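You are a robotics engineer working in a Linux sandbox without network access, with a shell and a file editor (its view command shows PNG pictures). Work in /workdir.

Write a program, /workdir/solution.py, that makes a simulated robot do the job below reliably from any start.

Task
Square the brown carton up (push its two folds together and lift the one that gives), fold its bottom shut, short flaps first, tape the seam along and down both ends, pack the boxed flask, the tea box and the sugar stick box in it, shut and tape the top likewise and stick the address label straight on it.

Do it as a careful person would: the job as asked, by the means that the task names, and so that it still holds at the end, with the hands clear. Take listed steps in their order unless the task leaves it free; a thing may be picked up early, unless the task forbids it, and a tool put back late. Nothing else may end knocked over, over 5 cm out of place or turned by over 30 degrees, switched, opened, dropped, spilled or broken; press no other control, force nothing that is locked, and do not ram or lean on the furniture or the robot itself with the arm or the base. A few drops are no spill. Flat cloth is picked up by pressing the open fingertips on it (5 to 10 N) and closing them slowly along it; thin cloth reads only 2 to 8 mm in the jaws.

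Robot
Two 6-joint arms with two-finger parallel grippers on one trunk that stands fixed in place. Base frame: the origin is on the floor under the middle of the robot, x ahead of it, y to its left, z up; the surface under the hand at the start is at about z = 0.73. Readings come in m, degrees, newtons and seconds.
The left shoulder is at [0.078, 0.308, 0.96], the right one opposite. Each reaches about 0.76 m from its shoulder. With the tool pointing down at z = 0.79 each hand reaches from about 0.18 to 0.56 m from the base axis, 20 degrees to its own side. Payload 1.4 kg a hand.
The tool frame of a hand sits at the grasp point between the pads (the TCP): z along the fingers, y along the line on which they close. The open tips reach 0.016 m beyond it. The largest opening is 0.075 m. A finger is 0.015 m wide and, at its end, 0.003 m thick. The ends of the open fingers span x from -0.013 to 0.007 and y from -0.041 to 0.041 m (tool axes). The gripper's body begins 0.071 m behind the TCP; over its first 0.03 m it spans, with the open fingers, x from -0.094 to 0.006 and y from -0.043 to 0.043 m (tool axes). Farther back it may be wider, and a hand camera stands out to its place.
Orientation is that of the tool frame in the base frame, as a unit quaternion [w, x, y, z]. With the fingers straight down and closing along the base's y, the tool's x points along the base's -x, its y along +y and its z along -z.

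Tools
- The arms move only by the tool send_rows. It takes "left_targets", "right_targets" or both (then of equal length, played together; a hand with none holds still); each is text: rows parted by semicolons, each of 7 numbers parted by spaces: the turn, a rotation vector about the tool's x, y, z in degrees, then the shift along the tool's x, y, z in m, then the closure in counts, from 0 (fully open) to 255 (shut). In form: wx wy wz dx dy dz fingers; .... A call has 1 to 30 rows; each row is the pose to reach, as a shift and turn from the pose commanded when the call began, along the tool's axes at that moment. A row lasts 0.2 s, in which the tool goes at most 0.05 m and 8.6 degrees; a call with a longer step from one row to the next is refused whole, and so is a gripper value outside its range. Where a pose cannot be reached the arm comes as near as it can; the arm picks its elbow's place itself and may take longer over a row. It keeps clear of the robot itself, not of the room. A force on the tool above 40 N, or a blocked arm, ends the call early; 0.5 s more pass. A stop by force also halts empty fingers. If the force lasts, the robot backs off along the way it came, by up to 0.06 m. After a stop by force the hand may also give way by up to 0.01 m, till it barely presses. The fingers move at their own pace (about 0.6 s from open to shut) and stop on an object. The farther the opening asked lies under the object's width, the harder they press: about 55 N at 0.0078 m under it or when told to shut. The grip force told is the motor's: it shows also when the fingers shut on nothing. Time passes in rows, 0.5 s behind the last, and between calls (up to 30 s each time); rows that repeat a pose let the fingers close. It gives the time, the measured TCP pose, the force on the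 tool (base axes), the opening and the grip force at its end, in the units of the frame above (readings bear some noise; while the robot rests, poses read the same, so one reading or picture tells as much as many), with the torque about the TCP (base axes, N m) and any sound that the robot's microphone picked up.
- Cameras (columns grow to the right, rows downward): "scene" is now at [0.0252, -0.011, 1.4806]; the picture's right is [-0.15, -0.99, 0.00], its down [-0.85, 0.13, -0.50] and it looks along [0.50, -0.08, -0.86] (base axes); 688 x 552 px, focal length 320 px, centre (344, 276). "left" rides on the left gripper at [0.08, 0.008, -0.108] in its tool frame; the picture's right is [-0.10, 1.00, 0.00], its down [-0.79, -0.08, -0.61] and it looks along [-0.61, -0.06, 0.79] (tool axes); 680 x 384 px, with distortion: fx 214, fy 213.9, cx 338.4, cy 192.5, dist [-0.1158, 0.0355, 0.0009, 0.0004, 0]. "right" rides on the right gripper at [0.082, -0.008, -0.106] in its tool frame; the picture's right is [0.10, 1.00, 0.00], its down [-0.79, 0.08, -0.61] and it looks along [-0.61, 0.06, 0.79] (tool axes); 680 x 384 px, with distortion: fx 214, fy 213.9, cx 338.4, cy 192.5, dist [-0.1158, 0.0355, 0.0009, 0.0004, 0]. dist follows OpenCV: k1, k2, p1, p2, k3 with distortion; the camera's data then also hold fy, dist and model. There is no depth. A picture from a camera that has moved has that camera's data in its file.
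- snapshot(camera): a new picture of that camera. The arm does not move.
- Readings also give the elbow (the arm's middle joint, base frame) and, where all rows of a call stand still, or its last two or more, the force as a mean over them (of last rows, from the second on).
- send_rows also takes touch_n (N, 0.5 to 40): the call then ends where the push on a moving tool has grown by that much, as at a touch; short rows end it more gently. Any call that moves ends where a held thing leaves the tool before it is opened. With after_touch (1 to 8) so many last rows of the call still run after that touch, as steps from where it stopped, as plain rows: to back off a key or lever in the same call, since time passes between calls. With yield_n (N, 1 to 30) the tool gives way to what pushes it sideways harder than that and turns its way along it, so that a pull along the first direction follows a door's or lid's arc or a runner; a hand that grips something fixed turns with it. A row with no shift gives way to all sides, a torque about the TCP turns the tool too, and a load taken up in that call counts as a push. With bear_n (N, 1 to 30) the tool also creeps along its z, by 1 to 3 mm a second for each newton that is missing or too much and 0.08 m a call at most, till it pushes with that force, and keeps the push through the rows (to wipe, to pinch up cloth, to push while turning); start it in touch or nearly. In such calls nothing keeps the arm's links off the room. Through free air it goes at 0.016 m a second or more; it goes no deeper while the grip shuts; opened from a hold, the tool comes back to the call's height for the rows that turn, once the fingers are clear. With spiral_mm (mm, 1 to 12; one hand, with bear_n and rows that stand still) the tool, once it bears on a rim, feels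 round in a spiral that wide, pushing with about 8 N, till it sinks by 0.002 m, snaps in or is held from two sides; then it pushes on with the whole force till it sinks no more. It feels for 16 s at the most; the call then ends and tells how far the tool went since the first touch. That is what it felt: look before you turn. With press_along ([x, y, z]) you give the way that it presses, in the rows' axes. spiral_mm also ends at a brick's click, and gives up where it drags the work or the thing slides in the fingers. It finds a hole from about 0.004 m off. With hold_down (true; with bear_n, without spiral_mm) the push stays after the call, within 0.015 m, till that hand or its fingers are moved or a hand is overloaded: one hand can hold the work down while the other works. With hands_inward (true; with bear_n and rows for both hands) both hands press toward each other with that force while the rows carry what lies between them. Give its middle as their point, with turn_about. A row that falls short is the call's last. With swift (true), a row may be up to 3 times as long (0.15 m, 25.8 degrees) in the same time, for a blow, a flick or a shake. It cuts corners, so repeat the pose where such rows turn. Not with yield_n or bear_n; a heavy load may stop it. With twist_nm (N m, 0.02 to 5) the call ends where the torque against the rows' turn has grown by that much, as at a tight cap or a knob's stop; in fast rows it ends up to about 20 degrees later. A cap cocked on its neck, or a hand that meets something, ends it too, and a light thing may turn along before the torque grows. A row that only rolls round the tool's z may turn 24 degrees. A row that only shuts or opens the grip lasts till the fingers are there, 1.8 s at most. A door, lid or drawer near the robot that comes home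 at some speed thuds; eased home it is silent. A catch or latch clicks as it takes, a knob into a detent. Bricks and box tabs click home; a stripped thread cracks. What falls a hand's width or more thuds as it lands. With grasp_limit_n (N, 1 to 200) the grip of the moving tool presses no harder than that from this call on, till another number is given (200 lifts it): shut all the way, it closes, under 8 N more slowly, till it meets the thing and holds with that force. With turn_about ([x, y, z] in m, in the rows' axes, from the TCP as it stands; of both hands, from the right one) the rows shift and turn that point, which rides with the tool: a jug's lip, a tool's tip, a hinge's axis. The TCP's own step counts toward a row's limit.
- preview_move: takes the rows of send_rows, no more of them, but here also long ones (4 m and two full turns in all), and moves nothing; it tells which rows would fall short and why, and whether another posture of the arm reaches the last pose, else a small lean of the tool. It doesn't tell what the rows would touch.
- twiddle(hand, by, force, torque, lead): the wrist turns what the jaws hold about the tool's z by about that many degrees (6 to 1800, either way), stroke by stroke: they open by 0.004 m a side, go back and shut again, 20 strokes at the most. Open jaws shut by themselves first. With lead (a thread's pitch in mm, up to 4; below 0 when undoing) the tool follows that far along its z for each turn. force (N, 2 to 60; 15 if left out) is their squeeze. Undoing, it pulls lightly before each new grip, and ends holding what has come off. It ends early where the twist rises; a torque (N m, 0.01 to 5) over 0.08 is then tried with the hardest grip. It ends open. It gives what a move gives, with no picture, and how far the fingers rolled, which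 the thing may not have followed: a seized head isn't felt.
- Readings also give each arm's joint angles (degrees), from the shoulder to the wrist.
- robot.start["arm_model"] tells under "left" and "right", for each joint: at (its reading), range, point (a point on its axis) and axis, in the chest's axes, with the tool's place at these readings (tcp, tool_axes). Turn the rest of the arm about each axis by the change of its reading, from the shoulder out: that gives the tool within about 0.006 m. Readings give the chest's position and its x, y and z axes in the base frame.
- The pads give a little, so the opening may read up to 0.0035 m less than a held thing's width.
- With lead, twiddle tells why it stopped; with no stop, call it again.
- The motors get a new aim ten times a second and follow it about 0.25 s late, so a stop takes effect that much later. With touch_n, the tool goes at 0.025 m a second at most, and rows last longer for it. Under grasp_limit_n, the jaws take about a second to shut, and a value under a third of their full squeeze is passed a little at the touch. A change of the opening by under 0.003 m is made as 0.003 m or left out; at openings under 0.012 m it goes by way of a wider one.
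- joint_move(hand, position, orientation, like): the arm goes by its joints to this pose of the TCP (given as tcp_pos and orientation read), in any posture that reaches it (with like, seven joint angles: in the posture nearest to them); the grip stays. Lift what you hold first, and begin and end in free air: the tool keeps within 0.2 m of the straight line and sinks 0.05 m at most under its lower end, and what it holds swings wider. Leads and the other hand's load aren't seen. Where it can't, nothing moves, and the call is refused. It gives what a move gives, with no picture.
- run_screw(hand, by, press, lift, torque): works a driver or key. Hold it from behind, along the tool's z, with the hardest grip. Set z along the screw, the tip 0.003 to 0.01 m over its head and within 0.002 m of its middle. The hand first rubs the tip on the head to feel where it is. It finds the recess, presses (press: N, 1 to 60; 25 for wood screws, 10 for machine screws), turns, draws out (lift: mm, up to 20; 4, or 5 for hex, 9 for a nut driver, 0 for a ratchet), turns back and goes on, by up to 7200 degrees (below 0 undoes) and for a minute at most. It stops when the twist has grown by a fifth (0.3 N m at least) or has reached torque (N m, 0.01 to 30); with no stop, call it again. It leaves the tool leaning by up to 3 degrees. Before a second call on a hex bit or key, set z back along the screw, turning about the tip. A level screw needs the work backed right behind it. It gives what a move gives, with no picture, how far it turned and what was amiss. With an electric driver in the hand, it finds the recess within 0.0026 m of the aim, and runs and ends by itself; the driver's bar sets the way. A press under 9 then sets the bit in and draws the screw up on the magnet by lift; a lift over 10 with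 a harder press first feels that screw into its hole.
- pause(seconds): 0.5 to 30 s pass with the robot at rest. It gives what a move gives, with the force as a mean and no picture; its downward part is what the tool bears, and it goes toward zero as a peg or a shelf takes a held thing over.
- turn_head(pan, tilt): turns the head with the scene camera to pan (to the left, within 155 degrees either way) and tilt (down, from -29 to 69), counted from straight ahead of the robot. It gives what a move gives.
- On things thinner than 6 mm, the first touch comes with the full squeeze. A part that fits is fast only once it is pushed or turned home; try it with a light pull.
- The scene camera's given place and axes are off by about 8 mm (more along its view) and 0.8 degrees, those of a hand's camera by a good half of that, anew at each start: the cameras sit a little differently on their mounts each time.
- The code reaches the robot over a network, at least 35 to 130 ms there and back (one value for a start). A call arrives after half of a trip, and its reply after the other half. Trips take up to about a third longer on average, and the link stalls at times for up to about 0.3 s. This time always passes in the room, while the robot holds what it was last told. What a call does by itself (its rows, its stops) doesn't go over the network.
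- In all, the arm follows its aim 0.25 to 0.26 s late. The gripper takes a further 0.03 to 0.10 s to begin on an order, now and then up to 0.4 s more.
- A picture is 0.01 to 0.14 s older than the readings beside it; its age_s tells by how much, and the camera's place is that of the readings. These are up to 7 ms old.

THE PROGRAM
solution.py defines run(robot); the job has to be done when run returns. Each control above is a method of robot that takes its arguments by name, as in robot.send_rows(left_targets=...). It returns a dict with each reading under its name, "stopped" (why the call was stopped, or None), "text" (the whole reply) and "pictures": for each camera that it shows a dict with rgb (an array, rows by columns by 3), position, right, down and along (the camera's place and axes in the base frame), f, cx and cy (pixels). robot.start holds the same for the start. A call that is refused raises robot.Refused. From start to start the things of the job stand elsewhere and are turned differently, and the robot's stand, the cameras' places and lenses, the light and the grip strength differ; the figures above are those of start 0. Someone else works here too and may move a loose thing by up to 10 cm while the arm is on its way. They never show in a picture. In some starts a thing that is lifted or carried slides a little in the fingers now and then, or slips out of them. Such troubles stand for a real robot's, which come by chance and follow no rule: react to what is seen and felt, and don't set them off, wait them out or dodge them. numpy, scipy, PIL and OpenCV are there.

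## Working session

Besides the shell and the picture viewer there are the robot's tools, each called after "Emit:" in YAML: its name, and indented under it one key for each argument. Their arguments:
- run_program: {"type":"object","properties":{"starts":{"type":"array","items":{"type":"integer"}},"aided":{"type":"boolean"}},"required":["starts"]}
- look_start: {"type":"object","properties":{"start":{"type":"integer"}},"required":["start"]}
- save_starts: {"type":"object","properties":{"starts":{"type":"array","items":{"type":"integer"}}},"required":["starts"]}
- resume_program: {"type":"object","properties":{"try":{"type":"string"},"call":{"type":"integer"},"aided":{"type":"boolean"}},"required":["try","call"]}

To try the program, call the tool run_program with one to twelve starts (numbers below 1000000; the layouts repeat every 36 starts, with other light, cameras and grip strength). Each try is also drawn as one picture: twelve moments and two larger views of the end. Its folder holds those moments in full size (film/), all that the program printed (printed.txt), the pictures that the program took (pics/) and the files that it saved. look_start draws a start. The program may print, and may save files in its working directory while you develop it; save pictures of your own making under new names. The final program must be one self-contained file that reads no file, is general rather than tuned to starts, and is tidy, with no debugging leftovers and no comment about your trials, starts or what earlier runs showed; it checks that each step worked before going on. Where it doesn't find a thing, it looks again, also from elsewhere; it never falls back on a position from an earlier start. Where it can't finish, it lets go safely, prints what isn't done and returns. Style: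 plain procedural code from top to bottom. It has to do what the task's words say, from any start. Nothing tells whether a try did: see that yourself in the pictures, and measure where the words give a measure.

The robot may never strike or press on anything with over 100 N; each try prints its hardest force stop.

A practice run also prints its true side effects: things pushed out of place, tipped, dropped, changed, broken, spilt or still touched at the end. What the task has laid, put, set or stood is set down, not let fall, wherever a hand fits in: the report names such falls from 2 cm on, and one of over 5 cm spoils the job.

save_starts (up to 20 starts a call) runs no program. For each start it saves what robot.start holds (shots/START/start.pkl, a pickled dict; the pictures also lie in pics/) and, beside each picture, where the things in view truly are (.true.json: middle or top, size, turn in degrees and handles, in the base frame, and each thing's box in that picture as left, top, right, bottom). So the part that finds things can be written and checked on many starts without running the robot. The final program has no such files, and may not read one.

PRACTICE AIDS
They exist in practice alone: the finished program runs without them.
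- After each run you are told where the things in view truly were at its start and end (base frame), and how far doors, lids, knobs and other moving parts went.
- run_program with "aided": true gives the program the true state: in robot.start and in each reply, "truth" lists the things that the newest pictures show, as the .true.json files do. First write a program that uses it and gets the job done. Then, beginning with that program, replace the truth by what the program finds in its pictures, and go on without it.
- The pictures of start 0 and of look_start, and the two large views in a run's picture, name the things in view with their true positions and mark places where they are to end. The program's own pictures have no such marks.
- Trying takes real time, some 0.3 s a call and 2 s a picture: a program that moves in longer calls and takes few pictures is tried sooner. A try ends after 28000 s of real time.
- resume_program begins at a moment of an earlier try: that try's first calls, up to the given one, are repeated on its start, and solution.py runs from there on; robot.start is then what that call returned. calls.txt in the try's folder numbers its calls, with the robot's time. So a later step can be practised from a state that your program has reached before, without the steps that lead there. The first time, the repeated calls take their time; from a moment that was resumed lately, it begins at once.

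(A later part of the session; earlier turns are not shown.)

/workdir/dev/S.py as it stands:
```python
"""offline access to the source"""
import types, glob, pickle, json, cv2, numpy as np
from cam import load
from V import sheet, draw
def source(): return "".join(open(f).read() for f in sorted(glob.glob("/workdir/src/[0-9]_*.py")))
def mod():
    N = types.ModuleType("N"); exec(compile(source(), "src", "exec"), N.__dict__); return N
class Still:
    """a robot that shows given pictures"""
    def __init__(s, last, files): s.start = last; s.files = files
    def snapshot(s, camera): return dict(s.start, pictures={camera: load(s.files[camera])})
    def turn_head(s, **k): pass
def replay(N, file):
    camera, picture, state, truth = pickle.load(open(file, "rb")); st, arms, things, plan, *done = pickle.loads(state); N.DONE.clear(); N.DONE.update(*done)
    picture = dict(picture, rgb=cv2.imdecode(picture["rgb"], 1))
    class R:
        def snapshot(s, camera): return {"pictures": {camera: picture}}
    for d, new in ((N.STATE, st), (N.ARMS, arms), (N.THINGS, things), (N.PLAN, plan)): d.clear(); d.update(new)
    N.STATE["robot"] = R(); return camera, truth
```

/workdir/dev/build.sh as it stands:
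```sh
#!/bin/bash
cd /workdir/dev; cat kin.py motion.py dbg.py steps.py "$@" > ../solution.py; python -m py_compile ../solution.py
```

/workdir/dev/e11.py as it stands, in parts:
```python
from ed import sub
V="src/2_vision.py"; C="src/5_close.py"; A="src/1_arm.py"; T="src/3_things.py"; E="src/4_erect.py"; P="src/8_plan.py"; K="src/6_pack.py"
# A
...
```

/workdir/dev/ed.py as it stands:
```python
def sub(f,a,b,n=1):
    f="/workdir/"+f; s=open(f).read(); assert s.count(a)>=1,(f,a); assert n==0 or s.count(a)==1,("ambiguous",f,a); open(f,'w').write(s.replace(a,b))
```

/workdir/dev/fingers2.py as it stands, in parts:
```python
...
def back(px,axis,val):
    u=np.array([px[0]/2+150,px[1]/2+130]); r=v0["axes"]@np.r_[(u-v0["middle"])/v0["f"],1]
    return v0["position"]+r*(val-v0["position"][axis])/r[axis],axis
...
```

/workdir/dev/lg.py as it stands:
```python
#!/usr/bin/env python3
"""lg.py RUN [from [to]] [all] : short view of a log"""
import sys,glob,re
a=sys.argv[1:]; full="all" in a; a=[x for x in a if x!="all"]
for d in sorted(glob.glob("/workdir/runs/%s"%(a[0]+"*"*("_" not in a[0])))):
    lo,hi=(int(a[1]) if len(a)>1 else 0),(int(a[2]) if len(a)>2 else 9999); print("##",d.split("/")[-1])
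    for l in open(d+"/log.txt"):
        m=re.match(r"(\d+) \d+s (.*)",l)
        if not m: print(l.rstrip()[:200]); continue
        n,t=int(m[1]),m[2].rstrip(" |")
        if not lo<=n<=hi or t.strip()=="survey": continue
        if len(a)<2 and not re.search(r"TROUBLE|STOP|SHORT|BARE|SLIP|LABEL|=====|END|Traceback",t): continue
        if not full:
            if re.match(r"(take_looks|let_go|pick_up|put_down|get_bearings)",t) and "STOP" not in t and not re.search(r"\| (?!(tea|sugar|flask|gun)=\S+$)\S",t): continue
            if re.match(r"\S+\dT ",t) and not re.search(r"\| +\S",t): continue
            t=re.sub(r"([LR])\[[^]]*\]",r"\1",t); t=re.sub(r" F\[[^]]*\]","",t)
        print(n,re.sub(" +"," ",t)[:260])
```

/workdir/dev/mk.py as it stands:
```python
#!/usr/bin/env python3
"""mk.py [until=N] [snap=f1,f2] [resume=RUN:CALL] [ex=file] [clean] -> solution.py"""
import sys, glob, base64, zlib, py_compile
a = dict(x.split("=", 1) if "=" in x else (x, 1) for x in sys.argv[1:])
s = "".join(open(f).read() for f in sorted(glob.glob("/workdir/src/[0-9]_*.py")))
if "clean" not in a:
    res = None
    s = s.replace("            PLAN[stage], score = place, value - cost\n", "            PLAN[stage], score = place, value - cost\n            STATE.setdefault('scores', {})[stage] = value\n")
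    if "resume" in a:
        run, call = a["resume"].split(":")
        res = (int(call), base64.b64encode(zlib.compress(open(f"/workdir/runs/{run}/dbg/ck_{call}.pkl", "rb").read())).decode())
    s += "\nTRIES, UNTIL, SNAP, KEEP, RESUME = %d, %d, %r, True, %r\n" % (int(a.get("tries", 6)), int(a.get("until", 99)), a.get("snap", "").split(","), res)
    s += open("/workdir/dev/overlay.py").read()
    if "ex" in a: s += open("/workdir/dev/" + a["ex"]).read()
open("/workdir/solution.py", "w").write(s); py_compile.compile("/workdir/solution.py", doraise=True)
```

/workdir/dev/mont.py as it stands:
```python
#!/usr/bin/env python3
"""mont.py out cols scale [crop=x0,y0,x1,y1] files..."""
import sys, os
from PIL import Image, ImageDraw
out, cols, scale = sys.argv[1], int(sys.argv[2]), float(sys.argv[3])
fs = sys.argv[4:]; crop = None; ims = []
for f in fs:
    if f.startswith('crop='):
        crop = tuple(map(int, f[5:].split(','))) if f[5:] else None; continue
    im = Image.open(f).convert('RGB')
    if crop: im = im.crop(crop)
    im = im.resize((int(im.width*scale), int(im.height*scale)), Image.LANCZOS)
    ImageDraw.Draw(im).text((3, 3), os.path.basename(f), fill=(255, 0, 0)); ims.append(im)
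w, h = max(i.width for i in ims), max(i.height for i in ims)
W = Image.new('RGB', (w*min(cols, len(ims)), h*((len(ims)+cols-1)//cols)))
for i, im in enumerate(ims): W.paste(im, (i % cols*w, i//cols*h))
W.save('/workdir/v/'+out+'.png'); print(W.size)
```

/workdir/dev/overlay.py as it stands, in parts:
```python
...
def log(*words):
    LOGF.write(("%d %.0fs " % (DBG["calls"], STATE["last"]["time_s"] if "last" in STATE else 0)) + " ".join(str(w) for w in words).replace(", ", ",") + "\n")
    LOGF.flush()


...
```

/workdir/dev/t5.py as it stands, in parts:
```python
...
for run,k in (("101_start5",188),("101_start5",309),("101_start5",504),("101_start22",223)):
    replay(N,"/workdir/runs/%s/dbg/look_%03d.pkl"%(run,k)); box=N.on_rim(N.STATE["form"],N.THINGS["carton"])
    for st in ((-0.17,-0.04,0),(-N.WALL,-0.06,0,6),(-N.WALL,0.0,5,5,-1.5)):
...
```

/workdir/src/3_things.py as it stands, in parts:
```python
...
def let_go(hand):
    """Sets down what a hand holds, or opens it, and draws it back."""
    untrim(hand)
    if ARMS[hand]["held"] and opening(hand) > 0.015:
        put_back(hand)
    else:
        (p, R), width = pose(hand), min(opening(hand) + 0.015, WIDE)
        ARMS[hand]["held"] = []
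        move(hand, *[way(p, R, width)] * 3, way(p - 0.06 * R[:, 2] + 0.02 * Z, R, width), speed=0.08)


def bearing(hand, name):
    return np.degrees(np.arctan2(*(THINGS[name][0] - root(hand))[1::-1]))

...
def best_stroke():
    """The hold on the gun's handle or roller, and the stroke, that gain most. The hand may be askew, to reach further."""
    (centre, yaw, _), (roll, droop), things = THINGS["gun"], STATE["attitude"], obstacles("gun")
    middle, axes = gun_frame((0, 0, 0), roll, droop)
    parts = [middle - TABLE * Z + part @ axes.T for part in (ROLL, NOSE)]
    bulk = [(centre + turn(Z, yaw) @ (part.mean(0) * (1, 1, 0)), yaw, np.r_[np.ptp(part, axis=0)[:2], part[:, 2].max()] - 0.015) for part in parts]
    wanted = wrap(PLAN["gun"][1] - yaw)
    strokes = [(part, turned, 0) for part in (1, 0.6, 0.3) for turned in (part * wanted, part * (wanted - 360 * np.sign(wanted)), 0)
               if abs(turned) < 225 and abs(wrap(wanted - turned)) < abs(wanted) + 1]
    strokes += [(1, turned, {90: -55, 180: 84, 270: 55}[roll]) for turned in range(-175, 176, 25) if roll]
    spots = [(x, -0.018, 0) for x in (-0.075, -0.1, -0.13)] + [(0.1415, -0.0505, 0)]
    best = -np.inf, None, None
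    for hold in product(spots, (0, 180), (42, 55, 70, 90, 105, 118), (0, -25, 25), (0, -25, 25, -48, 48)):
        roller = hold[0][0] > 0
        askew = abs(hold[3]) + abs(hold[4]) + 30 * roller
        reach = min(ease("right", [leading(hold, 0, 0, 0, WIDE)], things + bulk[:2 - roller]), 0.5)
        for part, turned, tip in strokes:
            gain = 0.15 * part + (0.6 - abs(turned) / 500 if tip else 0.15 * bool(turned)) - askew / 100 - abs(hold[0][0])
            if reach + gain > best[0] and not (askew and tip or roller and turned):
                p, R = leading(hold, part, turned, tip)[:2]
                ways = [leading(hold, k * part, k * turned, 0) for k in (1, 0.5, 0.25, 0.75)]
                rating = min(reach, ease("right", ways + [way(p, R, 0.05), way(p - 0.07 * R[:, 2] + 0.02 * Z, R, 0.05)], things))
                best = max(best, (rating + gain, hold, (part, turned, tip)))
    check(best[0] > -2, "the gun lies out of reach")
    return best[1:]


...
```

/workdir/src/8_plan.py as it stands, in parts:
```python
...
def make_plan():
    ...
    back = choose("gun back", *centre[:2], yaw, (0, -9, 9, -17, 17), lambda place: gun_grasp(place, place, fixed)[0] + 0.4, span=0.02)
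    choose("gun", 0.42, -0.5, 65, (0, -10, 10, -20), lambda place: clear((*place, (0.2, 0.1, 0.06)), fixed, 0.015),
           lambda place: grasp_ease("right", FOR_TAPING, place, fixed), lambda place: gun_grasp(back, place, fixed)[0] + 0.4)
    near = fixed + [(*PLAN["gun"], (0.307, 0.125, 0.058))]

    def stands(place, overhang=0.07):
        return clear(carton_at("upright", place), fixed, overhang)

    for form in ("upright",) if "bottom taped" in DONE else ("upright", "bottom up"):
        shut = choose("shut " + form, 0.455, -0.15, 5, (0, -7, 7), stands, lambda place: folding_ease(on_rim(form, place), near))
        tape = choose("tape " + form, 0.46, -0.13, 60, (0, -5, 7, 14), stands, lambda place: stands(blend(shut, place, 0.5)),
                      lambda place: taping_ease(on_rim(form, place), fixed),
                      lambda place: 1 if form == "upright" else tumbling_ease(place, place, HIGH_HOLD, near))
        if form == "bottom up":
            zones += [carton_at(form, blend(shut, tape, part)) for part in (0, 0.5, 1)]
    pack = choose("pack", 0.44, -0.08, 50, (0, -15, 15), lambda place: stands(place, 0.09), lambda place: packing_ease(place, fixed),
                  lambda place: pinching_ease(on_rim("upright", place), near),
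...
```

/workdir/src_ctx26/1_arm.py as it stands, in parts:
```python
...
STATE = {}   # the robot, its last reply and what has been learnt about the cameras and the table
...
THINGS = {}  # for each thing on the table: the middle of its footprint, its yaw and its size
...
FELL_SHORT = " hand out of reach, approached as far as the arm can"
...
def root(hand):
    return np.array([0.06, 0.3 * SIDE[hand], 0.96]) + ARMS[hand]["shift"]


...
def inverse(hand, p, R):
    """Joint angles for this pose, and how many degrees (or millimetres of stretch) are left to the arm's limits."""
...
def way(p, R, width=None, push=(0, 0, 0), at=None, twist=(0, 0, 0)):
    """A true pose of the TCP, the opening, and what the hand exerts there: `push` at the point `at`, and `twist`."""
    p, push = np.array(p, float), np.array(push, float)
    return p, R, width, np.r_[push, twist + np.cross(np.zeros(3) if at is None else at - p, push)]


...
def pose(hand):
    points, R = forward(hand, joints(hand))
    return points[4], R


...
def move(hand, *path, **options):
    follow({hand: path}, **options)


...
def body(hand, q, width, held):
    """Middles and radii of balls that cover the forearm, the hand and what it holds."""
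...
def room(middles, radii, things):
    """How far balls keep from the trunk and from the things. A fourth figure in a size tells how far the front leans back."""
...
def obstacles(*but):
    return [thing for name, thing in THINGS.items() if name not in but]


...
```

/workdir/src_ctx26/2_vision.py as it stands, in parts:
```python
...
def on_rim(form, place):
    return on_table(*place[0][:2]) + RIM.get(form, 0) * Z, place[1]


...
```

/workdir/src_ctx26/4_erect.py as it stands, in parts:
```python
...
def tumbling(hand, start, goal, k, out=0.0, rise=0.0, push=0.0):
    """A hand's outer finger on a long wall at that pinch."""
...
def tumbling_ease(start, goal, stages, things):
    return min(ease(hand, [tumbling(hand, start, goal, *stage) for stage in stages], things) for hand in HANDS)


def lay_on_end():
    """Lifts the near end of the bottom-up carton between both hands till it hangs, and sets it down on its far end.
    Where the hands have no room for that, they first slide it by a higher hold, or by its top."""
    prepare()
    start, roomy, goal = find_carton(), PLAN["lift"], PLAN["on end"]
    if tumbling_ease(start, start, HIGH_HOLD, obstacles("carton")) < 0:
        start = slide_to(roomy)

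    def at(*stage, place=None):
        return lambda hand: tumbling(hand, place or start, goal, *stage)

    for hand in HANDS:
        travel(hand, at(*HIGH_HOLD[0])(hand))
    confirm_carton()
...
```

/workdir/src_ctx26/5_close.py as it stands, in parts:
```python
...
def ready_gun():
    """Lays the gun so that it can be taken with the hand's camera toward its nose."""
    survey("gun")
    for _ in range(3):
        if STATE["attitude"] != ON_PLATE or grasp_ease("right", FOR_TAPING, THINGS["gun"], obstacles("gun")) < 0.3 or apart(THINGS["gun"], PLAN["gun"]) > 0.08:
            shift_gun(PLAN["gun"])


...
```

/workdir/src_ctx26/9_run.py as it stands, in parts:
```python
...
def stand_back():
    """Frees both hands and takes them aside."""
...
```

```bash
cd /workdir && grep -h "SHORT" runs/1[2-4][0-9]_*/log.txt | sed -E 's/^[0-9]+ [0-9]+s SHORT ([a-z_]+):[0-9]+ (left|right) +row [0-9]+[^(]*\(row [0-9]+: ([^;]*);.*/\1 \2 \3/' | sort | uniq -c | sort -rn | head -40; grep -c "robot's body" runs/1[0-4][0-9]_*/log.txt | grep -v ":0"
```

```text
    162 stand_back right the arm would meet the robot's body
     42 stand_up right the arm would meet the robot's body
     30 lay_on_end right the arm would meet the robot's body
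     19 let_go right the arm would meet the robot's body
     16 pop_open left the arm would meet the robot's body
      1 through left the arm would meet the robot's body
      1 over_fold left the arm would meet the robot's body
      1 let_go left the arm can't take that pose from this posture
runs/102_start13/log.txt:146
runs/102_start19/log.txt:3
runs/110_start35/log.txt:15
runs/111_start11/log.txt:35
runs/111_start13/log.txt:3
runs/111_start32/log.txt:12
runs/115_start13/log.txt:3
runs/117_start11/log.txt:3
runs/122_start85/log.txt:8
runs/122_start91/log.txt:42
runs/127_start121/log.txt:1
runs/134_start157/log.txt:7
runs/135_start157/log.txt:1
runs/135_start49/log.txt:1
runs/139_start185/log.txt:13
runs/146_start205/log.txt:198
```

```bash
cd /workdir && for r in 122_start91 122_start85 134_start157 139_start185 127_start121 135_start49; do echo "## $r"; grep -n -A1 "robot's body" runs/$r/log.txt | grep -v "^--" | cut -c1-170 | awk 'NR<=14'; done; cat > /tmp/t3.py <<'EOF'
import sys, glob, re; sys.path.insert(0, "/workdir/dev")
from S import *
np.set_printoptions(precision=3, suppress=True)
N = mod()
rows = []
for d in sorted(glob.glob("/workdir/runs/1[34]*_start*")):
    fs = sorted(glob.glob(d + "/dbg/*_scene_lay_on_end.jpg"))
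    if not fs: continue
    n = int(fs[0].split("/")[-1][:3])
    try: replay(N, d + "/dbg/look_%03d.pkl" % n)
    except Exception as e: continue
    c = N.THINGS["carton"]; start = N.on_rim("bottom up", c); th = N.obstacles("carton")
    own = []
    for st in N.HIGH_HOLD:
        p, R, w, wr = N.tumbling("right", start, start, *st); q, m = N.inverse("right", p, R)
        own.append(N.room(*N.body("right", q, w, ()), []))
    print(d.split("/")[-1], (c[0][:2]*1000).round(), round(c[1]), "ease %.2f" % N.tumbling_ease(start, start, N.HIGH_HOLD, th), "own", np.array(own), "SHORT" if re.search("SHORT lay_on_end", open(d + "/log.txt").read()) else "")
EOF
python3 /tmp/t3.py
```

```text
## 122_start91
120:133 232s SHORT stand_up:1478 right row 22 (row 22: the arm would meet the robot's body; short by 0.007 m and 5.0 degrees)
121:134 237s SHORT stand_up:1478 right row 2 (row 2: the arm would meet the robot's body; short by 0.008 m and 5.0 degrees)
122:135 238s SHORT stand_up:1478 right row 1 (row 1: the arm would meet the robot's body; short by 0.009 m and 6.0 degrees)
123:136 239s SHORT stand_up:1478 right row 1 (row 1: the arm would meet the robot's body; short by 0.008 m and 6.0 degrees)
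124:137 240s SHORT stand_up:1478 right row 1 (row 1: the arm would meet the robot's body; short by 0.012 m and 8.0 degrees)
125:138 241s SHORT stand_up:1478 right row 1 (row 1: the arm would meet the robot's body; short by 0.011 m and 7.0 degrees)
126:139 242s SHORT stand_up:1478 right row 1 (row 1: the arm would meet the robot's body; short by 0.015 m and 8.0 degrees)
127:140 242s SHORT stand_up:1478 right row 1 (row 1: the arm would meet the robot's body; short by 0.013 m and 7.0 degrees)
128:141 243s SHORT stand_up:1478 right row 1 (row 1: the arm would meet the robot's body; short by 0.015 m and 7.0 degrees)
129-141 244s stand_up:1478T |R[223,-331,938] e[28,-64,10] r48 F[-1,0,0] o50.0 | lw=77  
139:149 252s SHORT stand_up:1478 right row 21 (row 21: the arm would meet the robot's body; short by 0.003 m and 2.0 degrees)
140:150 259s SHORT stand_up:1478 right row 2 (row 2: the arm would meet the robot's body; short by 0.004 m and 2.0 degrees)
141:151 260s SHORT stand_up:1478 right row 1 (row 1: the arm would meet the robot's body; short by 0.007 m and 5.0 degrees)
142:152 261s SHORT stand_up:1478 right row 1 (row 1: the arm would meet the robot's body; short by 0.009 m and 6.0 degrees)
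## 122_start85
86:102 174s SHORT pop_open:1369 left  row 2 (row 2: the arm would meet the robot's body; short by 0.009 m and 0.0 degrees)
87-102 175s pop_open:1369 |L[299,13,785] e[0,-2,26] r0 F[0,0,1] o0.0 |R[439,-439,782] e[0,-1,18] r0 F[0,-1,1] o19.5 |  
88:103 175s SHORT pop_open:1371 left  row 1 (row 1: the arm would meet the robot's body; short by 0.007 m and 0.0 degrees)
89:104 176s SHORT pop_open:1371 left  row 1 (row 1: the arm would meet the robot's body; short by 0.008 m and 1.0 degrees)
90-104 176s pop_open:1371 |L[299,13,785] e[1,-1,41] r0 F[0,0,0] o0.0 |R[439,-438,771] e[1,-1,21] r0 F[0,0,0] o19.5 |  
123:140 236s SHORT pop_open:1369 left  row 3 (row 3: the arm would meet the robot's body; short by 0.013 m and 0.0 degrees)
124-140 237s pop_open:1369 |L[306,-6,772] e[0,0,13] r0 F[0,0,1] o0.0 |R[443,-461,769] e[1,-1,4] r0 F[2,-1,0] o19.1 |  
125:141 237s SHORT pop_open:1371 left  row 1 (row 1: the arm would meet the robot's body; short by 0.008 m and 0.0 degrees)
126:142 238s SHORT pop_open:1371 left  row 1 (row 1: the arm would meet the robot's body; short by 0.007 m and 1.0 degrees)
127-142 239s pop_open:1371 |L[306,-6,772] e[0,0,28] r0 F[0,1,0] o0.0 |R[442,-460,761] e[0,0,11] r0 F[-2,2,0] o19.1 |  
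141:156 264s SHORT pop_open:1371 left  row 6 (row 6: the arm would meet the robot's body; short by 0.008 m and 2.0 degrees)
142-156 266s pop_open:1371 |L[307,32,747] e[0,0,3] r0 F[-1,3,7] o0.0 |R[422,-428,748] e[-1,0,-1] r0 F[-2,1,2] o18.7 |  
147:161 277s SHORT over_fold:1392 left  row 3 (row 3: the arm would meet the robot's body; short by 0.012 m and 0.0 degrees)
148-162 280s over_fold:1392 |L[272,165,925] e[-2,1,1] r0 F[-2,1,-2] o0.0 |R e[-1,1,5] r1 F[-1,0,5] o0.0 |  
## 134_start157
73:86 140s SHORT through:1309 left  row 10 (row 10: the arm would meet the robot's body; short by 0.004 m and 1.0 degrees)
74-86 143s through:1309 |L[287,-65,758] e[2,-1,4] r2 F[2,3,10] o74.8 |R[393,-284,759] e[-5,-3,1] r1 F[-4,-4,8] o74.7 | C=[349,-130,732,-75,0]  
81:95 162s SHORT pop_open:1413 left  row 2 (row 2: the arm would meet the robot's body; short by 0.007 m and 0.0 degrees)
82-95 163s pop_open:1413 |L[304,13,783] e[2,0,24] r0 F[0,0,2] o0.3 |R[428,-446,782] e[0,-2,18] r1 F[0,0,1] o19.1 |  
83:96 163s SHORT pop_open:1415 left  row 1 (row 1: the arm would meet the robot's body; short by 0.007 m and 0.0 degrees)
84:97 164s SHORT pop_open:1415 left  row 1 (row 1: the arm would meet the robot's body; short by 0.008 m and 1.0 degrees)
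85-97 164s pop_open:1415 |L[303,12,783] e[1,-1,39] r0 F[0,0,1] o0.3 |R[427,-445,770] e[0,-2,21] r1 F[1,-1,1] o19.1 |  
118:133 225s SHORT pop_open:1413 left  row 2 (row 2: the arm would meet the robot's body; short by 0.009 m and 0.0 degrees)
119-133 226s pop_open:1413 |L[302,8,783] e[1,0,24] r0 F[0,1,0] o0.5 |R[426,-451,783] e[1,-2,18] r1 F[2,-1,0] o19.6 |  
120:134 226s SHORT pop_open:1415 left  row 1 (row 1: the arm would meet the robot's body; short by 0.006 m and 0.0 degrees)
121:135 227s SHORT pop_open:1415 left  row 1 (row 1: the arm would meet the robot's body; short by 0.007 m and 1.0 degrees)
122-135 228s pop_open:1415 |L[302,8,783] e[1,0,39] r0 F[0,0,1] o0.5 |R[426,-450,771] e[1,-1,21] r0 F[-2,1,1] o19.6 |  
## 139_start185
439:444 799s SHORT lay_on_end:1628 right row 8 (row 8: the arm would meet the robot's body; short by 0.029 m and 6.0 degrees)
440:445 801s SHORT lay_on_end:1628 right row 1 (row 1: the arm would meet the robot's body; short by 0.034 m and 7.0 degrees)
441:446 802s SHORT lay_on_end:1628 right row 1 (row 1: the arm would meet the robot's body; short by 0.027 m and 6.0 degrees)
442-446 802s lay_on_end:1628T |R[264,-339,949] e[19,-69,32] r17 F[1,-1,0] o74.8 |  
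454:457 823s SHORT lay_on_end:1628 right row 8 (row 8: the arm would meet the robot's body; short by 0.029 m and 6.0 degrees)
455:458 825s SHORT lay_on_end:1628 right row 1 (row 1: the arm would meet the robot's body; short by 0.033 m and 7.0 degrees)
456:459 826s SHORT lay_on_end:1628 right row 1 (row 1: the arm would meet the robot's body; short by 0.038 m and 8.0 degrees)
457-459 826s lay_on_end:1628T |R[264,-339,947] e[19,-69,30] r17 F[0,0,1] o74.8 |  
469:470 847s SHORT lay_on_end:1628 right row 8 (row 8: the arm would meet the robot's body; short by 0.028 m and 6.0 degrees)
470:471 849s SHORT lay_on_end:1628 right row 1 (row 1: the arm would meet the robot's body; short by 0.033 m and 7.0 degrees)
471:472 850s SHORT lay_on_end:1628 right row 1 (row 1: the arm would meet the robot's body; short by 0.039 m and 8.0 degrees)
472-472 851s lay_on_end:1628T |R[264,-339,946] e[19,-69,29] r17 F[0,-1,0] o74.8 |  
484:483 870s SHORT lay_on_end:1628 right row 8 (row 8: the arm would meet the robot's body; short by 0.029 m and 6.0 degrees)
485:484 872s SHORT lay_on_end:1628 right row 1 (row 1: the arm would meet the robot's body; short by 0.033 m and 7.0 degrees)
## 127_start121
87:103 172s SHORT pop_open:1387 left  row 7 (row 7: the arm would meet the robot's body; short by 0.007 m and 1.0 degrees)
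88-103 174s pop_open:1387 |L[312,8,744] e[0,1,0] r0 F[-1,1,2] o0.0 |R[424,-453,749] e[-1,0,-1] r0 F[4,-4,2] o19.2 |  
## 135_start49
94:112 203s SHORT pop_open:1430 left  row 7 (row 7: the arm would meet the robot's body; short by 0.006 m and 1.0 degrees)
95-112 205s pop_open:1430 |L[308,26,746] e[-2,1,2] r1 F[-2,4,8] o0.3 |R[406,-437,747] e[-1,1,-2] r1 F[1,0,3] o18.6 |  
134_start157 [ 484. -178.] 65 ease 1.00 own [0.026 0.035] 
139_start185 [ 401. -195.] 73 ease -0.82 own [-0.016 -0.004] SHORT
144_start185 [ 401. -195.] 73 ease -0.83 own [-0.017 -0.004] 
145_start199 [ 481. -157.] 64 ease 0.95 own [0.025 0.033] 
145_start200 [ 495. -132.] 63 ease 1.00 own [0.03  0.042] 
145_start201 [ 496. -137.] 66 ease 1.00 own [0.033 0.045] 
145_start202 [ 480. -157.] 63 ease 1.00 own [0.024 0.032] 
145_start203 [ 482. -157.] 64 ease 1.00 own [0.025 0.034] 
145_start204 [ 498. -130.] 64 ease 1.00 own [0.032 0.045] 
145_start206 [ 483. -150.] 64 ease 1.00 own [0.025 0.035] 
145_start207 [ 489. -153.] 65 ease 1.00 own [0.028 0.039] 
145_start208 [ 463. -152.] 64 ease 1.00 own [0.023 0.025] 
145_start209 [ 482. -155.] 65 ease 1.00 own [0.025 0.034] 
145_start210 [ 462. -176.] 63 ease 0.98 own [0.023 0.025] 
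146_start205 [ 436. -161.] 65 ease 0.56 own [0.011 0.023] SHORT
```

```bash
cd /workdir && cp src_ctx26/3_things.py src_ctx26/8_plan.py src/ && cat > /tmp/e2.py <<'EOF'
import sys; sys.path.insert(0, "/workdir/dev")
from ed import sub
sub("src/4_erect.py", '''HIGH_HOLD, obstacles("carton")) < 0:''', '''HIGH_HOLD, obstacles("carton")) < 0.85:''')
sub("src/3_things.py", '''    """Sets down what a hand holds, or opens it, and draws it back."""''', '''    """Sets down what a hand holds, or opens it, and draws it back; up and outward if the robot's own body is behind it."""''')
sub("src/3_things.py", '''way(p - 0.06 * R[:, 2] + 0.02 * Z, R, width), speed=0.08)
''', '''way(p - 0.06 * R[:, 2] + 0.02 * Z, R, width), speed=0.08)
        if "robot's body" in STATE["last"].get(hand + FELL_SHORT, ""):
            outward = (p - root(hand)) * (1, 1, 0)
            move(hand, way(pose(hand)[0] + 0.045 * (outward / np.linalg.norm(outward) + Z), R), speed=0.08)
''')
sub("src/3_things.py", "[(0.1415, -0.0505, 0)]", "[(0.127, -0.045, 0)]")
EOF
python3 /tmp/e2.py && cat > dev/x8.py <<'EOF'


def experiment(robot):
    """practice only: only readies the gun"""
    for _ in range(4):
        try:
            ready_gun()
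            log("READY")
            return
        except (Trouble, robot.Refused) as e:
            log("TROUBLE drill", e)
            stand_back()
EOF
python3 dev/mk.py resume=145_start205:279 ex=x8.py
```

```text
(no output)
```

Emit:
resume_program:
  try: "145_start205"
  call: 279
  aided: true

```text
start 205: the program ran to its end; ended at 585 s after 25 calls; force stops 0; side effects: none; picture: runs/147_start205/film.png
truly, at the start (base frame, m): boxed flask middle [0.288, 0.256, 0.757], turned -87.0 degrees; brown carton inside top [0.355, -0.094, 0.818], turned -87.0 degrees; tea box middle [0.446, 0.206, 0.751], turned -16.0 degrees; sugar stick box middle [0.422, 0.102, 0.747], turned -177.0 degrees; address label middle [0.574, 0.148, 0.805], turned -76.0 degrees; brown carton left bottom flap middle [0.309, -0.061, 0.739], turned to 0.0 degrees (shut 90.0, open 0.0); brown carton front bottom flap middle [0.306, -0.096, 0.732], turned to 0.0 degrees (shut 90.0, open 0.0); brown carton left wall middle [0.398, -0.057, 0.739], turned to 2.0 degrees (shut 90.0, open 0.0); brown carton back bottom flap middle [0.314, -0.266, 0.742], turned to 0.0 degrees (shut 90.0, open 0.0); brown carton back wall middle [0.408, -0.262, 0.742], turned to 178.0 degrees (shut 90.0, open 0.0); brown carton left top flap middle [0.488, -0.052, 0.739], turned to 0.0 degrees (shut 90.0, open 0.0); brown carton front top flap middle [0.494, -0.087, 0.732], turned to 0.0 degrees (shut 90.0, open 0.0); brown carton back top flap middle [0.502, -0.257, 0.742], turned to 0.0 degrees (shut 90.0, open 0.0); label feeder middle [0.599, 0.154, 0.767], turned -76.0 degrees; red tape gun middle [0.401, -0.476, 0.759], turned 7.0 degrees
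truly, at the end (base frame, m): brown carton middle [0.425, -0.223, 0.866], turned -28.0 degrees; boxed flask middle [0.258, 0.415, 0.757], turned -91.0 degrees; brown carton inside top [0.466, -0.146, 0.911], turned -28.0 degrees; tea box middle [0.375, 0.362, 0.751], turned 81.0 degrees; sugar stick box middle [0.498, 0.311, 0.747], turned 162.0 degrees; address label middle [0.574, 0.148, 0.805], turned -76.0 degrees; red tape gun middle [0.411, -0.517, 0.759], turned 66.0 degrees
truly, parts that move: brown carton left bottom flap turns from 90 (shut) to 0 (open) degrees: 0 at the start, 0 to 90 on the way, 90 at the end; brown carton front bottom flap turns from 90 (shut) to 0 (open) degrees: 0 at the start, 0 to 90.2 on the way, 90.2 at the end; brown carton left wall turns from 90 (shut) to 0 (open) degrees: 2 at the start, 2 to 87.7 on the way, 87.7 at the end; brown carton back bottom flap turns from 90 (shut) to 0 (open) degrees: 0 at the start, 0 to 90.3 on the way, 90.3 at the end; brown carton back wall turns from 90 (shut) to 0 (open) degrees: 178 at the start, 92.3 to 178 on the way, 92.3 at the end; brown carton left top flap turns from 90 (shut) to 0 (open) degrees: 0 at the start, 0 to 0.1 on the way, 0.1 at the end; brown carton front top flap turns from 90 (shut) to 0 (open) degrees: 0 at the start, 0 to 0.2 on the way, 0.2 at the end; brown carton back top flap turns from 90 (shut) to 0 (open) degrees: 0 at the start, 0 to 0 on the way, 0 at the end
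```

```bash
cd /workdir; python3 dev/lg.py 147_start205 0 500 all | grep -v stand_back | cut -c1-200 | head -60
```

```text
## 147_start205
280  survey [gun 0.73 [675,-566] 135]
281 lead_gun:1258T |R[589,-415,823] e[-2,2,1] r0 F[2,0,-1] o75.0 | kb=90 fb=90 lb=90
282 lead_gun:1259 |R[595,-420,786] e[-2,3,0] r0 F[0,1,1] o75.0
283 lead_gun:1261 |R[617,-444,762] e[0,-1,3] r0 F[-3,1,1] o75.0
284 lead_gun:1262 |R[619,-445,762] e[1,-1,3] r0 F[0,0,1] o38.2 | gun=[684,-567,759,138,0]
286 lead_gun:1263 |R[402,-383,757] e[-1,-5,-2] r1 F[2,-2,-2] o22.1 | gun=[528,-433,759,178,0] leaflet=[744,-190,863,-84,0] lw=87
287 lead_gun:1267 |R[364,-335,814] e[3,1,1] r0 F[1,-1,-1] o52.2
288 lead_gun:1268T |R[200,-557,1017] e[0,3,-3] r0 F[1,0,0] o75.0
289  survey [gun 0.79 [518,-431] 177 err [-10,2] -1]
290 pick_up:1110T |R[572,-416,817] e[0,-1,1] r0 F[7,-1,0] o75.0
291  find [gun 0.83 [527,-432] 178 err [-1,1] 0]
292 pick_up:1119 |R[573,-415,798] e[2,1,2] r0 F[-6,1,1] o75.0
293 pick_up:1121 |R[570,-417,757] e[-2,-1,1] r0 F[-7,2,2] o75.0
294 pick_up:1127 |R[570,-415,756] e[-1,0,0] r0 F[4,0,1] o21.9
295 pick_up:1133 |R[567,-414,823] e[-4,1,-8] r1 F[-1,0,-6] o21.9 | gun=[526,-436,825,178,1]
296  find [sugar 0.77 [497,312] -18 err [-1,1] -0]
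296  find [tea 0.73 [373,363] 80 err [-2,1] -1]
296  find [flask 0.73 [256,417] 90 err [-2,2] 1]
297 put_down:1144T |R[415,-554,829] e[0,1,-2] r0 F[4,-1,-4] o21.9 | gun=[416,-517,833,66,1]
299 put_down:1148 |R[415,-556,776] e[1,-1,5] r1 F[3,-2,-5] o21.9 | gun=[415,-517,781,66,0]
300 put_down:1152 |R[411,-556,754] e[-3,-1,2] r1 F[-2,2,-1] o21.9 | gun=[411,-517,759,66,0]
301 put_down:1156 |R[410,-554,755] e[-5,0,-1] r1 F[-1,0,-1] o46.9
302 put_down:1157 |R[412,-556,825] e[-2,-2,-1] r1 F[0,1,-1] o46.9
303 shift_gun:1279T |R[200,-560,1020] e[0,0,0] r0 F[1,-2,2] o75.0
304  survey [gun 0.79 [405,-513] 68 err [-6,4] 2]
304 READY
304 END real 52s
```

```bash
cd /workdir && ls runs/146_start205/dbg/ck_* && python3 dev/mk.py resume=146_start205:432 until=5 tries=4
```

```text
runs/146_start205/dbg/ck_279.pkl
runs/146_start205/dbg/ck_401.pkl
runs/146_start205/dbg/ck_432.pkl
runs/146_start205/dbg/ck_464.pkl
runs/146_start205/dbg/ck_496.pkl
runs/146_start205/dbg/ck_528.pkl
runs/146_start205/dbg/ck_560.pkl
runs/146_start205/dbg/ck_592.pkl
runs/146_start205/dbg/ck_624.pkl
runs/146_start205/dbg/ck_656.pkl
```

Emit:
resume_program:
  try: "146_start205"
  call: 432
  aided: true

```text
start 205: the program ran to its end; ended at 893 s after 47 calls; force stops 0; side effects: none; picture: runs/148_start205/film.png
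truly, at the start (base frame, m): boxed flask middle [0.288, 0.256, 0.757], turned -87.0 degrees; brown carton inside top [0.355, -0.094, 0.818], turned -87.0 degrees; tea box middle [0.446, 0.206, 0.751], turned -16.0 degrees; sugar stick box middle [0.422, 0.102, 0.747], turned -177.0 degrees; address label middle [0.574, 0.148, 0.805], turned -76.0 degrees; brown carton left bottom flap middle [0.309, -0.061, 0.739], turned to 0.0 degrees (shut 90.0, open 0.0); brown carton front bottom flap middle [0.306, -0.096, 0.732], turned to 0.0 degrees (shut 90.0, open 0.0); brown carton left wall middle [0.398, -0.057, 0.739], turned to 2.0 degrees (shut 90.0, open 0.0); brown carton back bottom flap middle [0.314, -0.266, 0.742], turned to 0.0 degrees (shut 90.0, open 0.0); brown carton back wall middle [0.408, -0.262, 0.742], turned to 178.0 degrees (shut 90.0, open 0.0); brown carton left top flap middle [0.488, -0.052, 0.739], turned to 0.0 degrees (shut 90.0, open 0.0); brown carton front top flap middle [0.494, -0.087, 0.732], turned to 0.0 degrees (shut 90.0, open 0.0); brown carton back top flap middle [0.502, -0.257, 0.742], turned to 0.0 degrees (shut 90.0, open 0.0); label feeder middle [0.599, 0.154, 0.767], turned -76.0 degrees; red tape gun middle [0.401, -0.476, 0.759], turned 7.0 degrees
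truly, at the end (base frame, m): brown carton middle [0.515, -0.211, 0.782], turned -169.0 degrees; boxed flask middle [0.258, 0.415, 0.757], turned -91.0 degrees; brown carton inside top [0.498, -0.126, 0.738], turned -169.0 degrees; tea box middle [0.375, 0.362, 0.751], turned 81.0 degrees; sugar stick box middle [0.498, 0.311, 0.747], turned 162.0 degrees; address label middle [0.574, 0.148, 0.805], turned -76.0 degrees; red tape gun middle [0.42, -0.509, 0.759], turned 66.0 degrees
truly, parts that move: brown carton left bottom flap turns from 90 (shut) to 0 (open) degrees: 0 at the start, 0 to 90 on the way, 89.9 at the end; brown carton front bottom flap turns from 90 (shut) to 0 (open) degrees: 0 at the start, 0 to 90.3 on the way, 90.2 at the end; brown carton left wall turns from 90 (shut) to 0 (open) degrees: 2 at the start, 2 to 87.8 on the way, 87.8 at the end; brown carton back bottom flap turns from 90 (shut) to 0 (open) degrees: 0 at the start, 0 to 90.3 on the way, 90.2 at the end; brown carton back wall turns from 90 (shut) to 0 (open) degrees: 178 at the start, 92.2 to 178 on the way, 92.2 at the end; brown carton left top flap turns from 90 (shut) to 0 (open) degrees: 0 at the start, -1.3 to 0.7 on the way, 0.6 at the end; brown carton front top flap turns from 90 (shut) to 0 (open) degrees: 0 at the start, -0.4 to 2.1 on the way, 0.6 at the end; brown carton back top flap turns from 90 (shut) to 0 (open) degrees: 0 at the start, 0 to 0.5 on the way, 0.5 at the end
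Trying to stand it upright: the flap isn't in the jaws.
```

```bash
cd /workdir; python3 dev/lg.py 148_start205 0 700 all | cut -c1-170 | head -70
```

```text
## 148_start205
432 ===== 4 lay it on its end real 275s
433  carton prepare:2440 bottom up 0.87 [430,-159] 64 sh-0 err [5,-4] 0 kb=90 fb=90 lb=90 lw=87
434  survey [flask 0.73 [256,417] 90 err [-2,2] 1] [tea 0.72 [373,363] 80 err [-2,1] -1] [sugar 0.77 [497,312] -18 err [-1,1] -0]
434  plan gun back=[400,-473]8(0.8) gun=[420,-500]65(0.8) shut upright=[455,-190]5(0.8) tape upright=[460,-170]55(0.6) pack=[400,-60]35(0.8) on end=[410,-110]0(0.8) lift=
435  carton lay_on_end:1627 bottom up 0.87 [430,-159] 64 sh-0 err [5,-4] 0
436  carton slide_to:1345 bottom up 0.87 [430,-159] 64 sh-0 err [5,-4] 0
438 drag:1334T |R[393,-161,980] e[-1,4,-7] r0 F[-5,-2,-3] o74.7
441 through:1327 |R[393,-163,951] e[-1,1,-1] r1 F[2,1,1] o74.7
442 through:1327 |R[392,-167,932] e[-2,-2,-5] r1 F[4,2,6] o74.7
443 through:1327 |R[465,-290,932] e[0,-9,-5] r2 F[-6,2,2] o75.0 | in=[499,-277,911,-25,0]
444 through:1327 |R[463,-288,998] e[-2,-6,1] r1 F[-7,-1,-4] o74.7
445 slide_to:1352T |R[201,-559,1021] e[1,1,1] r1 F[1,-2,1] o74.7
446  carton slide_to:1353 bottom up 0.82 [504,-280] 65 sh-0 err [5,-3] 0
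447 drag:1334T |R[432,-293,988] e[-1,-2,2] r0 F[-3,0,-1] o74.7
449 through:1327 |R[434,-292,951] e[1,-2,-1] r0 F[-2,0,-1] o74.7
450 through:1327 |R[430,-289,932] e[-3,1,-5] r1 F[2,0,6] o74.7
451 through:1327 |R[410,-255,932] e[-4,5,-5] r2 F[3,-2,5] o75.0 | in=[479,-242,911,-23,0]
452 through:1327 |R[413,-260,997] e[-1,1,0] r0 F[-6,-1,-2] o74.7
453 slide_to:1352T |R[202,-560,1019] e[2,0,-1] r0 F[0,0,2] o74.7
454  carton slide_to:1353 bottom up 0.83 [484,-246] 67 sh-1 err [5,-3] 0
455 lay_on_end:1635T |L[402,-84,904] e[-2,2,0] r1 F[-2,0,-1] o75.0
456 lay_on_end:1635T |R[322,-305,918] e[2,-1,1] r1 F[3,-1,1] o74.7
458 lay_on_end:1638 |L[457,-87,905] e[0,-1,1] r0 F[-4,4,1] o75.0 |R[322,-262,918] e[2,1,2] r0 F[1,0,1] o74.7 | in=[493,-256,911,-36,0]
459  carton lay_on_end:1641 bottom up 0.87 [497,-260] 55 sh-3 err [4,-4] 1
460 lay_on_end:1642 |L[439,-111,874] e[2,0,5] r1 F[1,0,1] o75.0 |R[344,-256,882] e[2,0,1] r0 F[0,0,3] o74.7
461 lay_on_end:1644 |L[420,-127,872] e[-8,-4,3] r2 F[-1,6,2] o75.0 |R[350,-240,887] e[-1,4,5] r2 F[-4,-4,-1] o75.0 | in=[494,-260,911,-33,0]
462 lay_on_end:1645 |L[442,-44,1046] e[-1,-6,-6] r0 F[-7,7,-5] o75.0 |R[433,-176,1056] e[-5,5,6] r1 F[-1,-3,0] o75.0 | in=[486,-120,905,-161,0]
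464 lay_on_end:1647 |L[443,-45,993] e[-1,-6,9] r2 F[1,3,2] o75.0 |R[440,-178,992] e[1,3,9] r1 F[4,-5,2] o75.0 | in=[503,-111,857,90,0]
465 lay_on_end:1649 |L[443,9,1017] e[-1,-2,-3] r0 F[3,-2,1] o75.0 |R[437,-230,1019] e[-1,1,1] r0 F[-5,2,-3] o74.7
466 lay_on_end:1651T |L[201,558,1021] e[1,-2,1] r0 F[1,3,2] o75.0 |R e[-1,1,1] r0 F[-2,0,-1] o74.7 | C=[458,-198,853,90,88]
467 lay_on_end:1651T |R[203,-558,1019] e[3,2,-1] r1 F[1,-1,2] o74.7
468  carton recognise_carton:974 on end 0.83 [422,-110] -1 sh-1 upright:0.85 bottom up:0.73 on end:0.83
468 ===== 5 stand it upright real 347s
469  carton prepare:2440 on end 0.83 [422,-109] -1 sh-1
470  plan 0.1s
471  carton stand_up:1566 on end 0.83 [422,-109] -1 sh-1
472 stand_up:1574T |R[302,-106,998] e[-1,2,0] r0 F[0,-1,-2] o49.9
474 stand_up:1576 |R[446,-111,1030] e[-1,-1,2] r0 F[-1,1,-1] o14.0 | C=[511,-195,861,178,88]
475 stand_up:1577 |R[449,-109,1035] e[0,0,5] r1 F[0,-1,2] o0.0 | C=[543,-194,853,179,88]
475 TROUBLE stand_up:1578 the flap isn't in the jaws
477 let_go:1199 |R[403,-131,1084] e[2,-2,-2] r0 F[1,0,-3] o15.0 | C=[515,-211,782,-169,90] rb=89
478 stand_back:2499T |R[199,-562,1021] e[-1,-2,1] r0 F[2,-3,2] o75.0
479  carton recognise_carton:974 upright 0.87 [499,-129] 100 sh3 err [1,-3] -1 upright:0.87 bottom up:0.86 on end:0.81 in=[498,-126,738,-169,0]
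479 END real 367s
```

```bash
cd /workdir && grep "plan" runs/148_start205/log.txt | cut -c150-400; ls runs/148_start205/dbg/*.jpg; python3 dev/mont.py a 3 1.0 runs/148_start205/dbg/433_* runs/148_start205/dbg/459_* runs/148_start205/dbg/471_* runs/148_start205/dbg/473_* runs/148_start205/dbg/476_* runs/148_start205/dbg/479_*; sed -n 150,170p src/4_erect.py; grep -h -A6 "===== 5" runs/145_start20[0-4]/log.txt | grep -v "survey\|plan\|=====" | cut -c1-150; grep -h "stand_up:15" runs/145_start20[0-2]/log.txt | cut -c1-150 | tail -24
```

```text
 end=[410,-110]0(0.8) lift=[490,-259]50(0.7) 0.9s

runs/148_start205/dbg/433_scene_prepare.jpg
runs/148_start205/dbg/434_scene_prepare.jpg
runs/148_start205/dbg/435_scene_lay_on_end.jpg
runs/148_start205/dbg/436_scene_slide_to.jpg
runs/148_start205/dbg/440_scene_confirm_carton.jpg
runs/148_start205/dbg/446_scene_slide_to.jpg
runs/148_start205/dbg/448_scene_confirm_carton.jpg
runs/148_start205/dbg/454_scene_slide_to.jpg
runs/148_start205/dbg/457_scene_confirm_carton.jpg
runs/148_start205/dbg/459_scene_lay_on_end.jpg
runs/148_start205/dbg/468_scene_recognise_carton.jpg
runs/148_start205/dbg/469_scene_prepare.jpg
runs/148_start205/dbg/470_scene_prepare.jpg
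runs/148_start205/dbg/471_scene_stand_up.jpg
runs/148_start205/dbg/473_scene_confirm_carton.jpg
runs/148_start205/dbg/476_scene_trouble.jpg
runs/148_start205/dbg/479_scene_recognise_carton.jpg
(2064, 1104)
    """A lying carton's far lower edge, when that has slid this part of the way to where the carton is to stand."""
    depth, _, high = LYING[form]
    foot = goal[0] - turn(Z, goal[1]) @ (SKID[form] + (high / 2 - 0.002) * X)
    return blend((on_table(*start[0][:2]) + depth / 2 * heading(start[1]), start[1]), (foot, goal[1]), part)


def trail(form, start, goal):
    """Footprints of the lower part of the carton while it is stood up."""
    stages = [(*foot_of(form, start, goal, part), behind, ahead) for part, behind, ahead in ((0.15, 0.11, 0.05), (0.45, 0.08, 0.07), (0.8, 0.05, 0.1))]
    return [(foot + (ahead - behind) / 2 * heading(yaw), yaw, (ahead + behind, LYING[form][1], 0.075)) for foot, yaw, behind, ahead in stages]


def standing_up(form, start, goal, swing, k, pitch, flap, part, rise=0.0, back=0.0, width=0.0):
    """The right hand on the upper near flap of a lying carton, which is tipped by `k` about its far lower edge while that
    edge slides `part` of the way. The hand is pitched by `pitch` and swung by `swing`, the flap raised by `flap`."""
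    (depth, _, high), (foot, yaw) = LYING[form], foot_of(form, start, goal, part)
    hinge = (depth - FLAP) * (sin(k) * Z - cos(k) * X) + (high - 0.004) * (cos(k) * Z + sin(k) * X)
    p = foot + rise * Z + turn(Z, yaw) @ (hinge + 0.07 * (sin(flap) * Z - cos(flap) * X) + back * (sin(pitch) * Z - cos(pitch) * X))
    return way(p, turn(Z, yaw) @ turn(Y, pitch) @ tool(swing, 0, -90), width, 0.5 * Z * (k > 0))


238 434s   carton prepare:2437 on end 0.81 [437,-108] -3 sh-0   
240 434s   carton stand_up:1563 on end 0.81 [437,-108] -2 sh-0   
241 441s stand_up:1571T |R[319,-105,1000] e[0,-2,2] r1 F[1,0,1] o49.9 |  
243 445s stand_up:1573 |R[461,-110,1027] e[-1,0,0] r0 F[0,0,0] o14.2 | C=[524,-194,862,175,88]  
--
301 584s   carton prepare:2437 on end 0.79 [427,-109] -1 sh-1   
303 584s   carton stand_up:1563 on end 0.79 [427,-109] -1 sh-1   
304 591s stand_up:1571T |R[310,-107,998] e[1,0,-1] r0 F[0,3,2] o49.9 |  
306 594s stand_up:1573 |R[453,-110,1027] e[0,0,0] r0 F[3,2,1] o14.0 | C=[513,-196,862,177,88]  
--
255 474s   carton prepare:2437 on end 0.81 [421,-109] -3 sh-0   
257 474s   carton stand_up:1563 on end 0.81 [421,-109] -3 sh-0   
258 481s stand_up:1571T |R[302,-102,999] e[-1,1,1] r0 F[2,2,2] o49.9 |  
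260 485s stand_up:1573 |R[445,-112,1027] e[-1,-1,0] r0 F[0,0,1] o20.0 | C=[507,-195,862,175,88]  
--
242 461s   carton prepare:2437 on end 0.84 [422,-114] -4 sh-0   
244 461s   carton stand_up:1563 on end 0.84 [422,-115] -4 sh-0   
245 468s stand_up:1571T |R[303,-106,999] e[-1,-1,1] r1 F[1,0,3] o49.7 |  
247 472s stand_up:1573 |R[444,-116,1031] e[-3,1,3] r0 F[-2,-1,-3] o14.0 | C=[505,-199,862,176,88]  
--
230 413s   carton prepare:2437 on end 0.86 [422,-119] -1 sh1   
232 413s   carton stand_up:1563 on end 0.86 [422,-119] -1 sh2   
233 420s stand_up:1571T |R[305,-116,998] e[2,0,0] r0 F[0,-1,1] o49.8 |  
235 424s stand_up:1573 |R[446,-117,1029] e[-1,3,1] r0 F[0,0,1] o13.9 | C=[507,-200,862,-180,90]  
303 584s   carton stand_up:1563 on end 0.79 [427,-109] -1 sh-1   
304 591s stand_up:1571T |R[310,-107,998] e[1,0,-1] r0 F[0,3,2] o49.9 |  
306 594s stand_up:1573 |R[453,-110,1027] e[0,0,0] r0 F[3,2,1] o14.0 | C=[513,-196,862,177,88]  
307 595s stand_up:1574 |R[455,-110,1034] e[1,0,3] r1 F[0,-2,-4] o2.9 | C=[503,-194,862,174,87] lt=-3  
308 598s stand_up:1576 |R[485,0,1004] e[0,1,-1] r0 F[0,0,0] o3.1 | C=[398,-33,832,138,86]  
309 600s stand_up:1577 |R[519,-30,948] e[-2,1,-1] r0 F[3,3,2] o3.1 | C=[407,-43,803,139,87] lt=10  
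310 603s stand_up:1579 |R[547,-52,952] e[1,0,-4] r0 F[-1,-2,-1] o74.9 | in=[432,30,738,139,0] lt=1  
311 608s stand_up:1581T |R[200,-563,1020] e[0,-3,0] r0 F[1,1,-2] o74.9 |  
103 187s   carton stand_up:1563 lying 0.82 [399,-79] 4 sh-8   
104 195s stand_up:1571T |R[243,-89,931] e[2,0,2] r1 F[1,-1,0] o50.1 |  
106 198s stand_up:1573 |R[362,-81,988] e[-2,0,-5] r0 F[-2,0,-2] o17.4 | C=[418,-76,777,-87,20]  
107 199s stand_up:1574 |R[367,-78,999] e[1,3,3] r2 F[2,0,1] o3.2 | C=[409,-75,781,-87,24] kb=-7 ft=4  
108 202s stand_up:1576 |R[355,-113,1048] e[3,0,2] r1 F[-2,-1,-2] o3.1 | C=[266,-130,849,-79,60] kb=-2 ft=1  
109 204s stand_up:1577 |R[415,-98,1023] e[5,3,11] r3 F[-2,0,1] o3.1 | C=[296,-125,861,-79,75] kb=11  
110 207s stand_up:1579 |R[460,-90,1038] e[3,0,2] r0 F[2,0,1] o75.0 | kb=1  
111 212s stand_up:1581T |R[200,-561,1021] e[0,-1,1] r1 F[0,0,0] o75.0 |  
257 474s   carton stand_up:1563 on end 0.81 [421,-109] -3 sh-0   
258 481s stand_up:1571T |R[302,-102,999] e[-1,1,1] r0 F[2,2,2] o49.9 |  
260 485s stand_up:1573 |R[445,-112,1027] e[-1,-1,0] r0 F[0,0,1] o20.0 | C=[507,-195,862,175,88]  
261 486s stand_up:1574 |R[449,-110,1036] e[1,0,5] r1 F[-1,1,-2] o2.9 | C=[496,-192,860,175,87]  
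262 488s stand_up:1576 |R[485,-2,1008] e[0,-1,4] r1 F[2,3,2] o3.1 | C=[393,-37,830,139,87]  
263 490s stand_up:1577 |R[518,-30,950] e[-2,1,2] r0 F[-2,-1,-2] o3.2 | C=[401,-45,802,139,88] lt=12  
264 494s stand_up:1579 |R[548,-53,955] e[1,-1,-1] r0 F[-2,-4,-2] o75.0 | in=[423,37,738,135,0] lt=1  
265 499s stand_up:1581T |R[201,-559,1023] e[1,1,3] r0 F[0,1,-2] o75.0 |  
```

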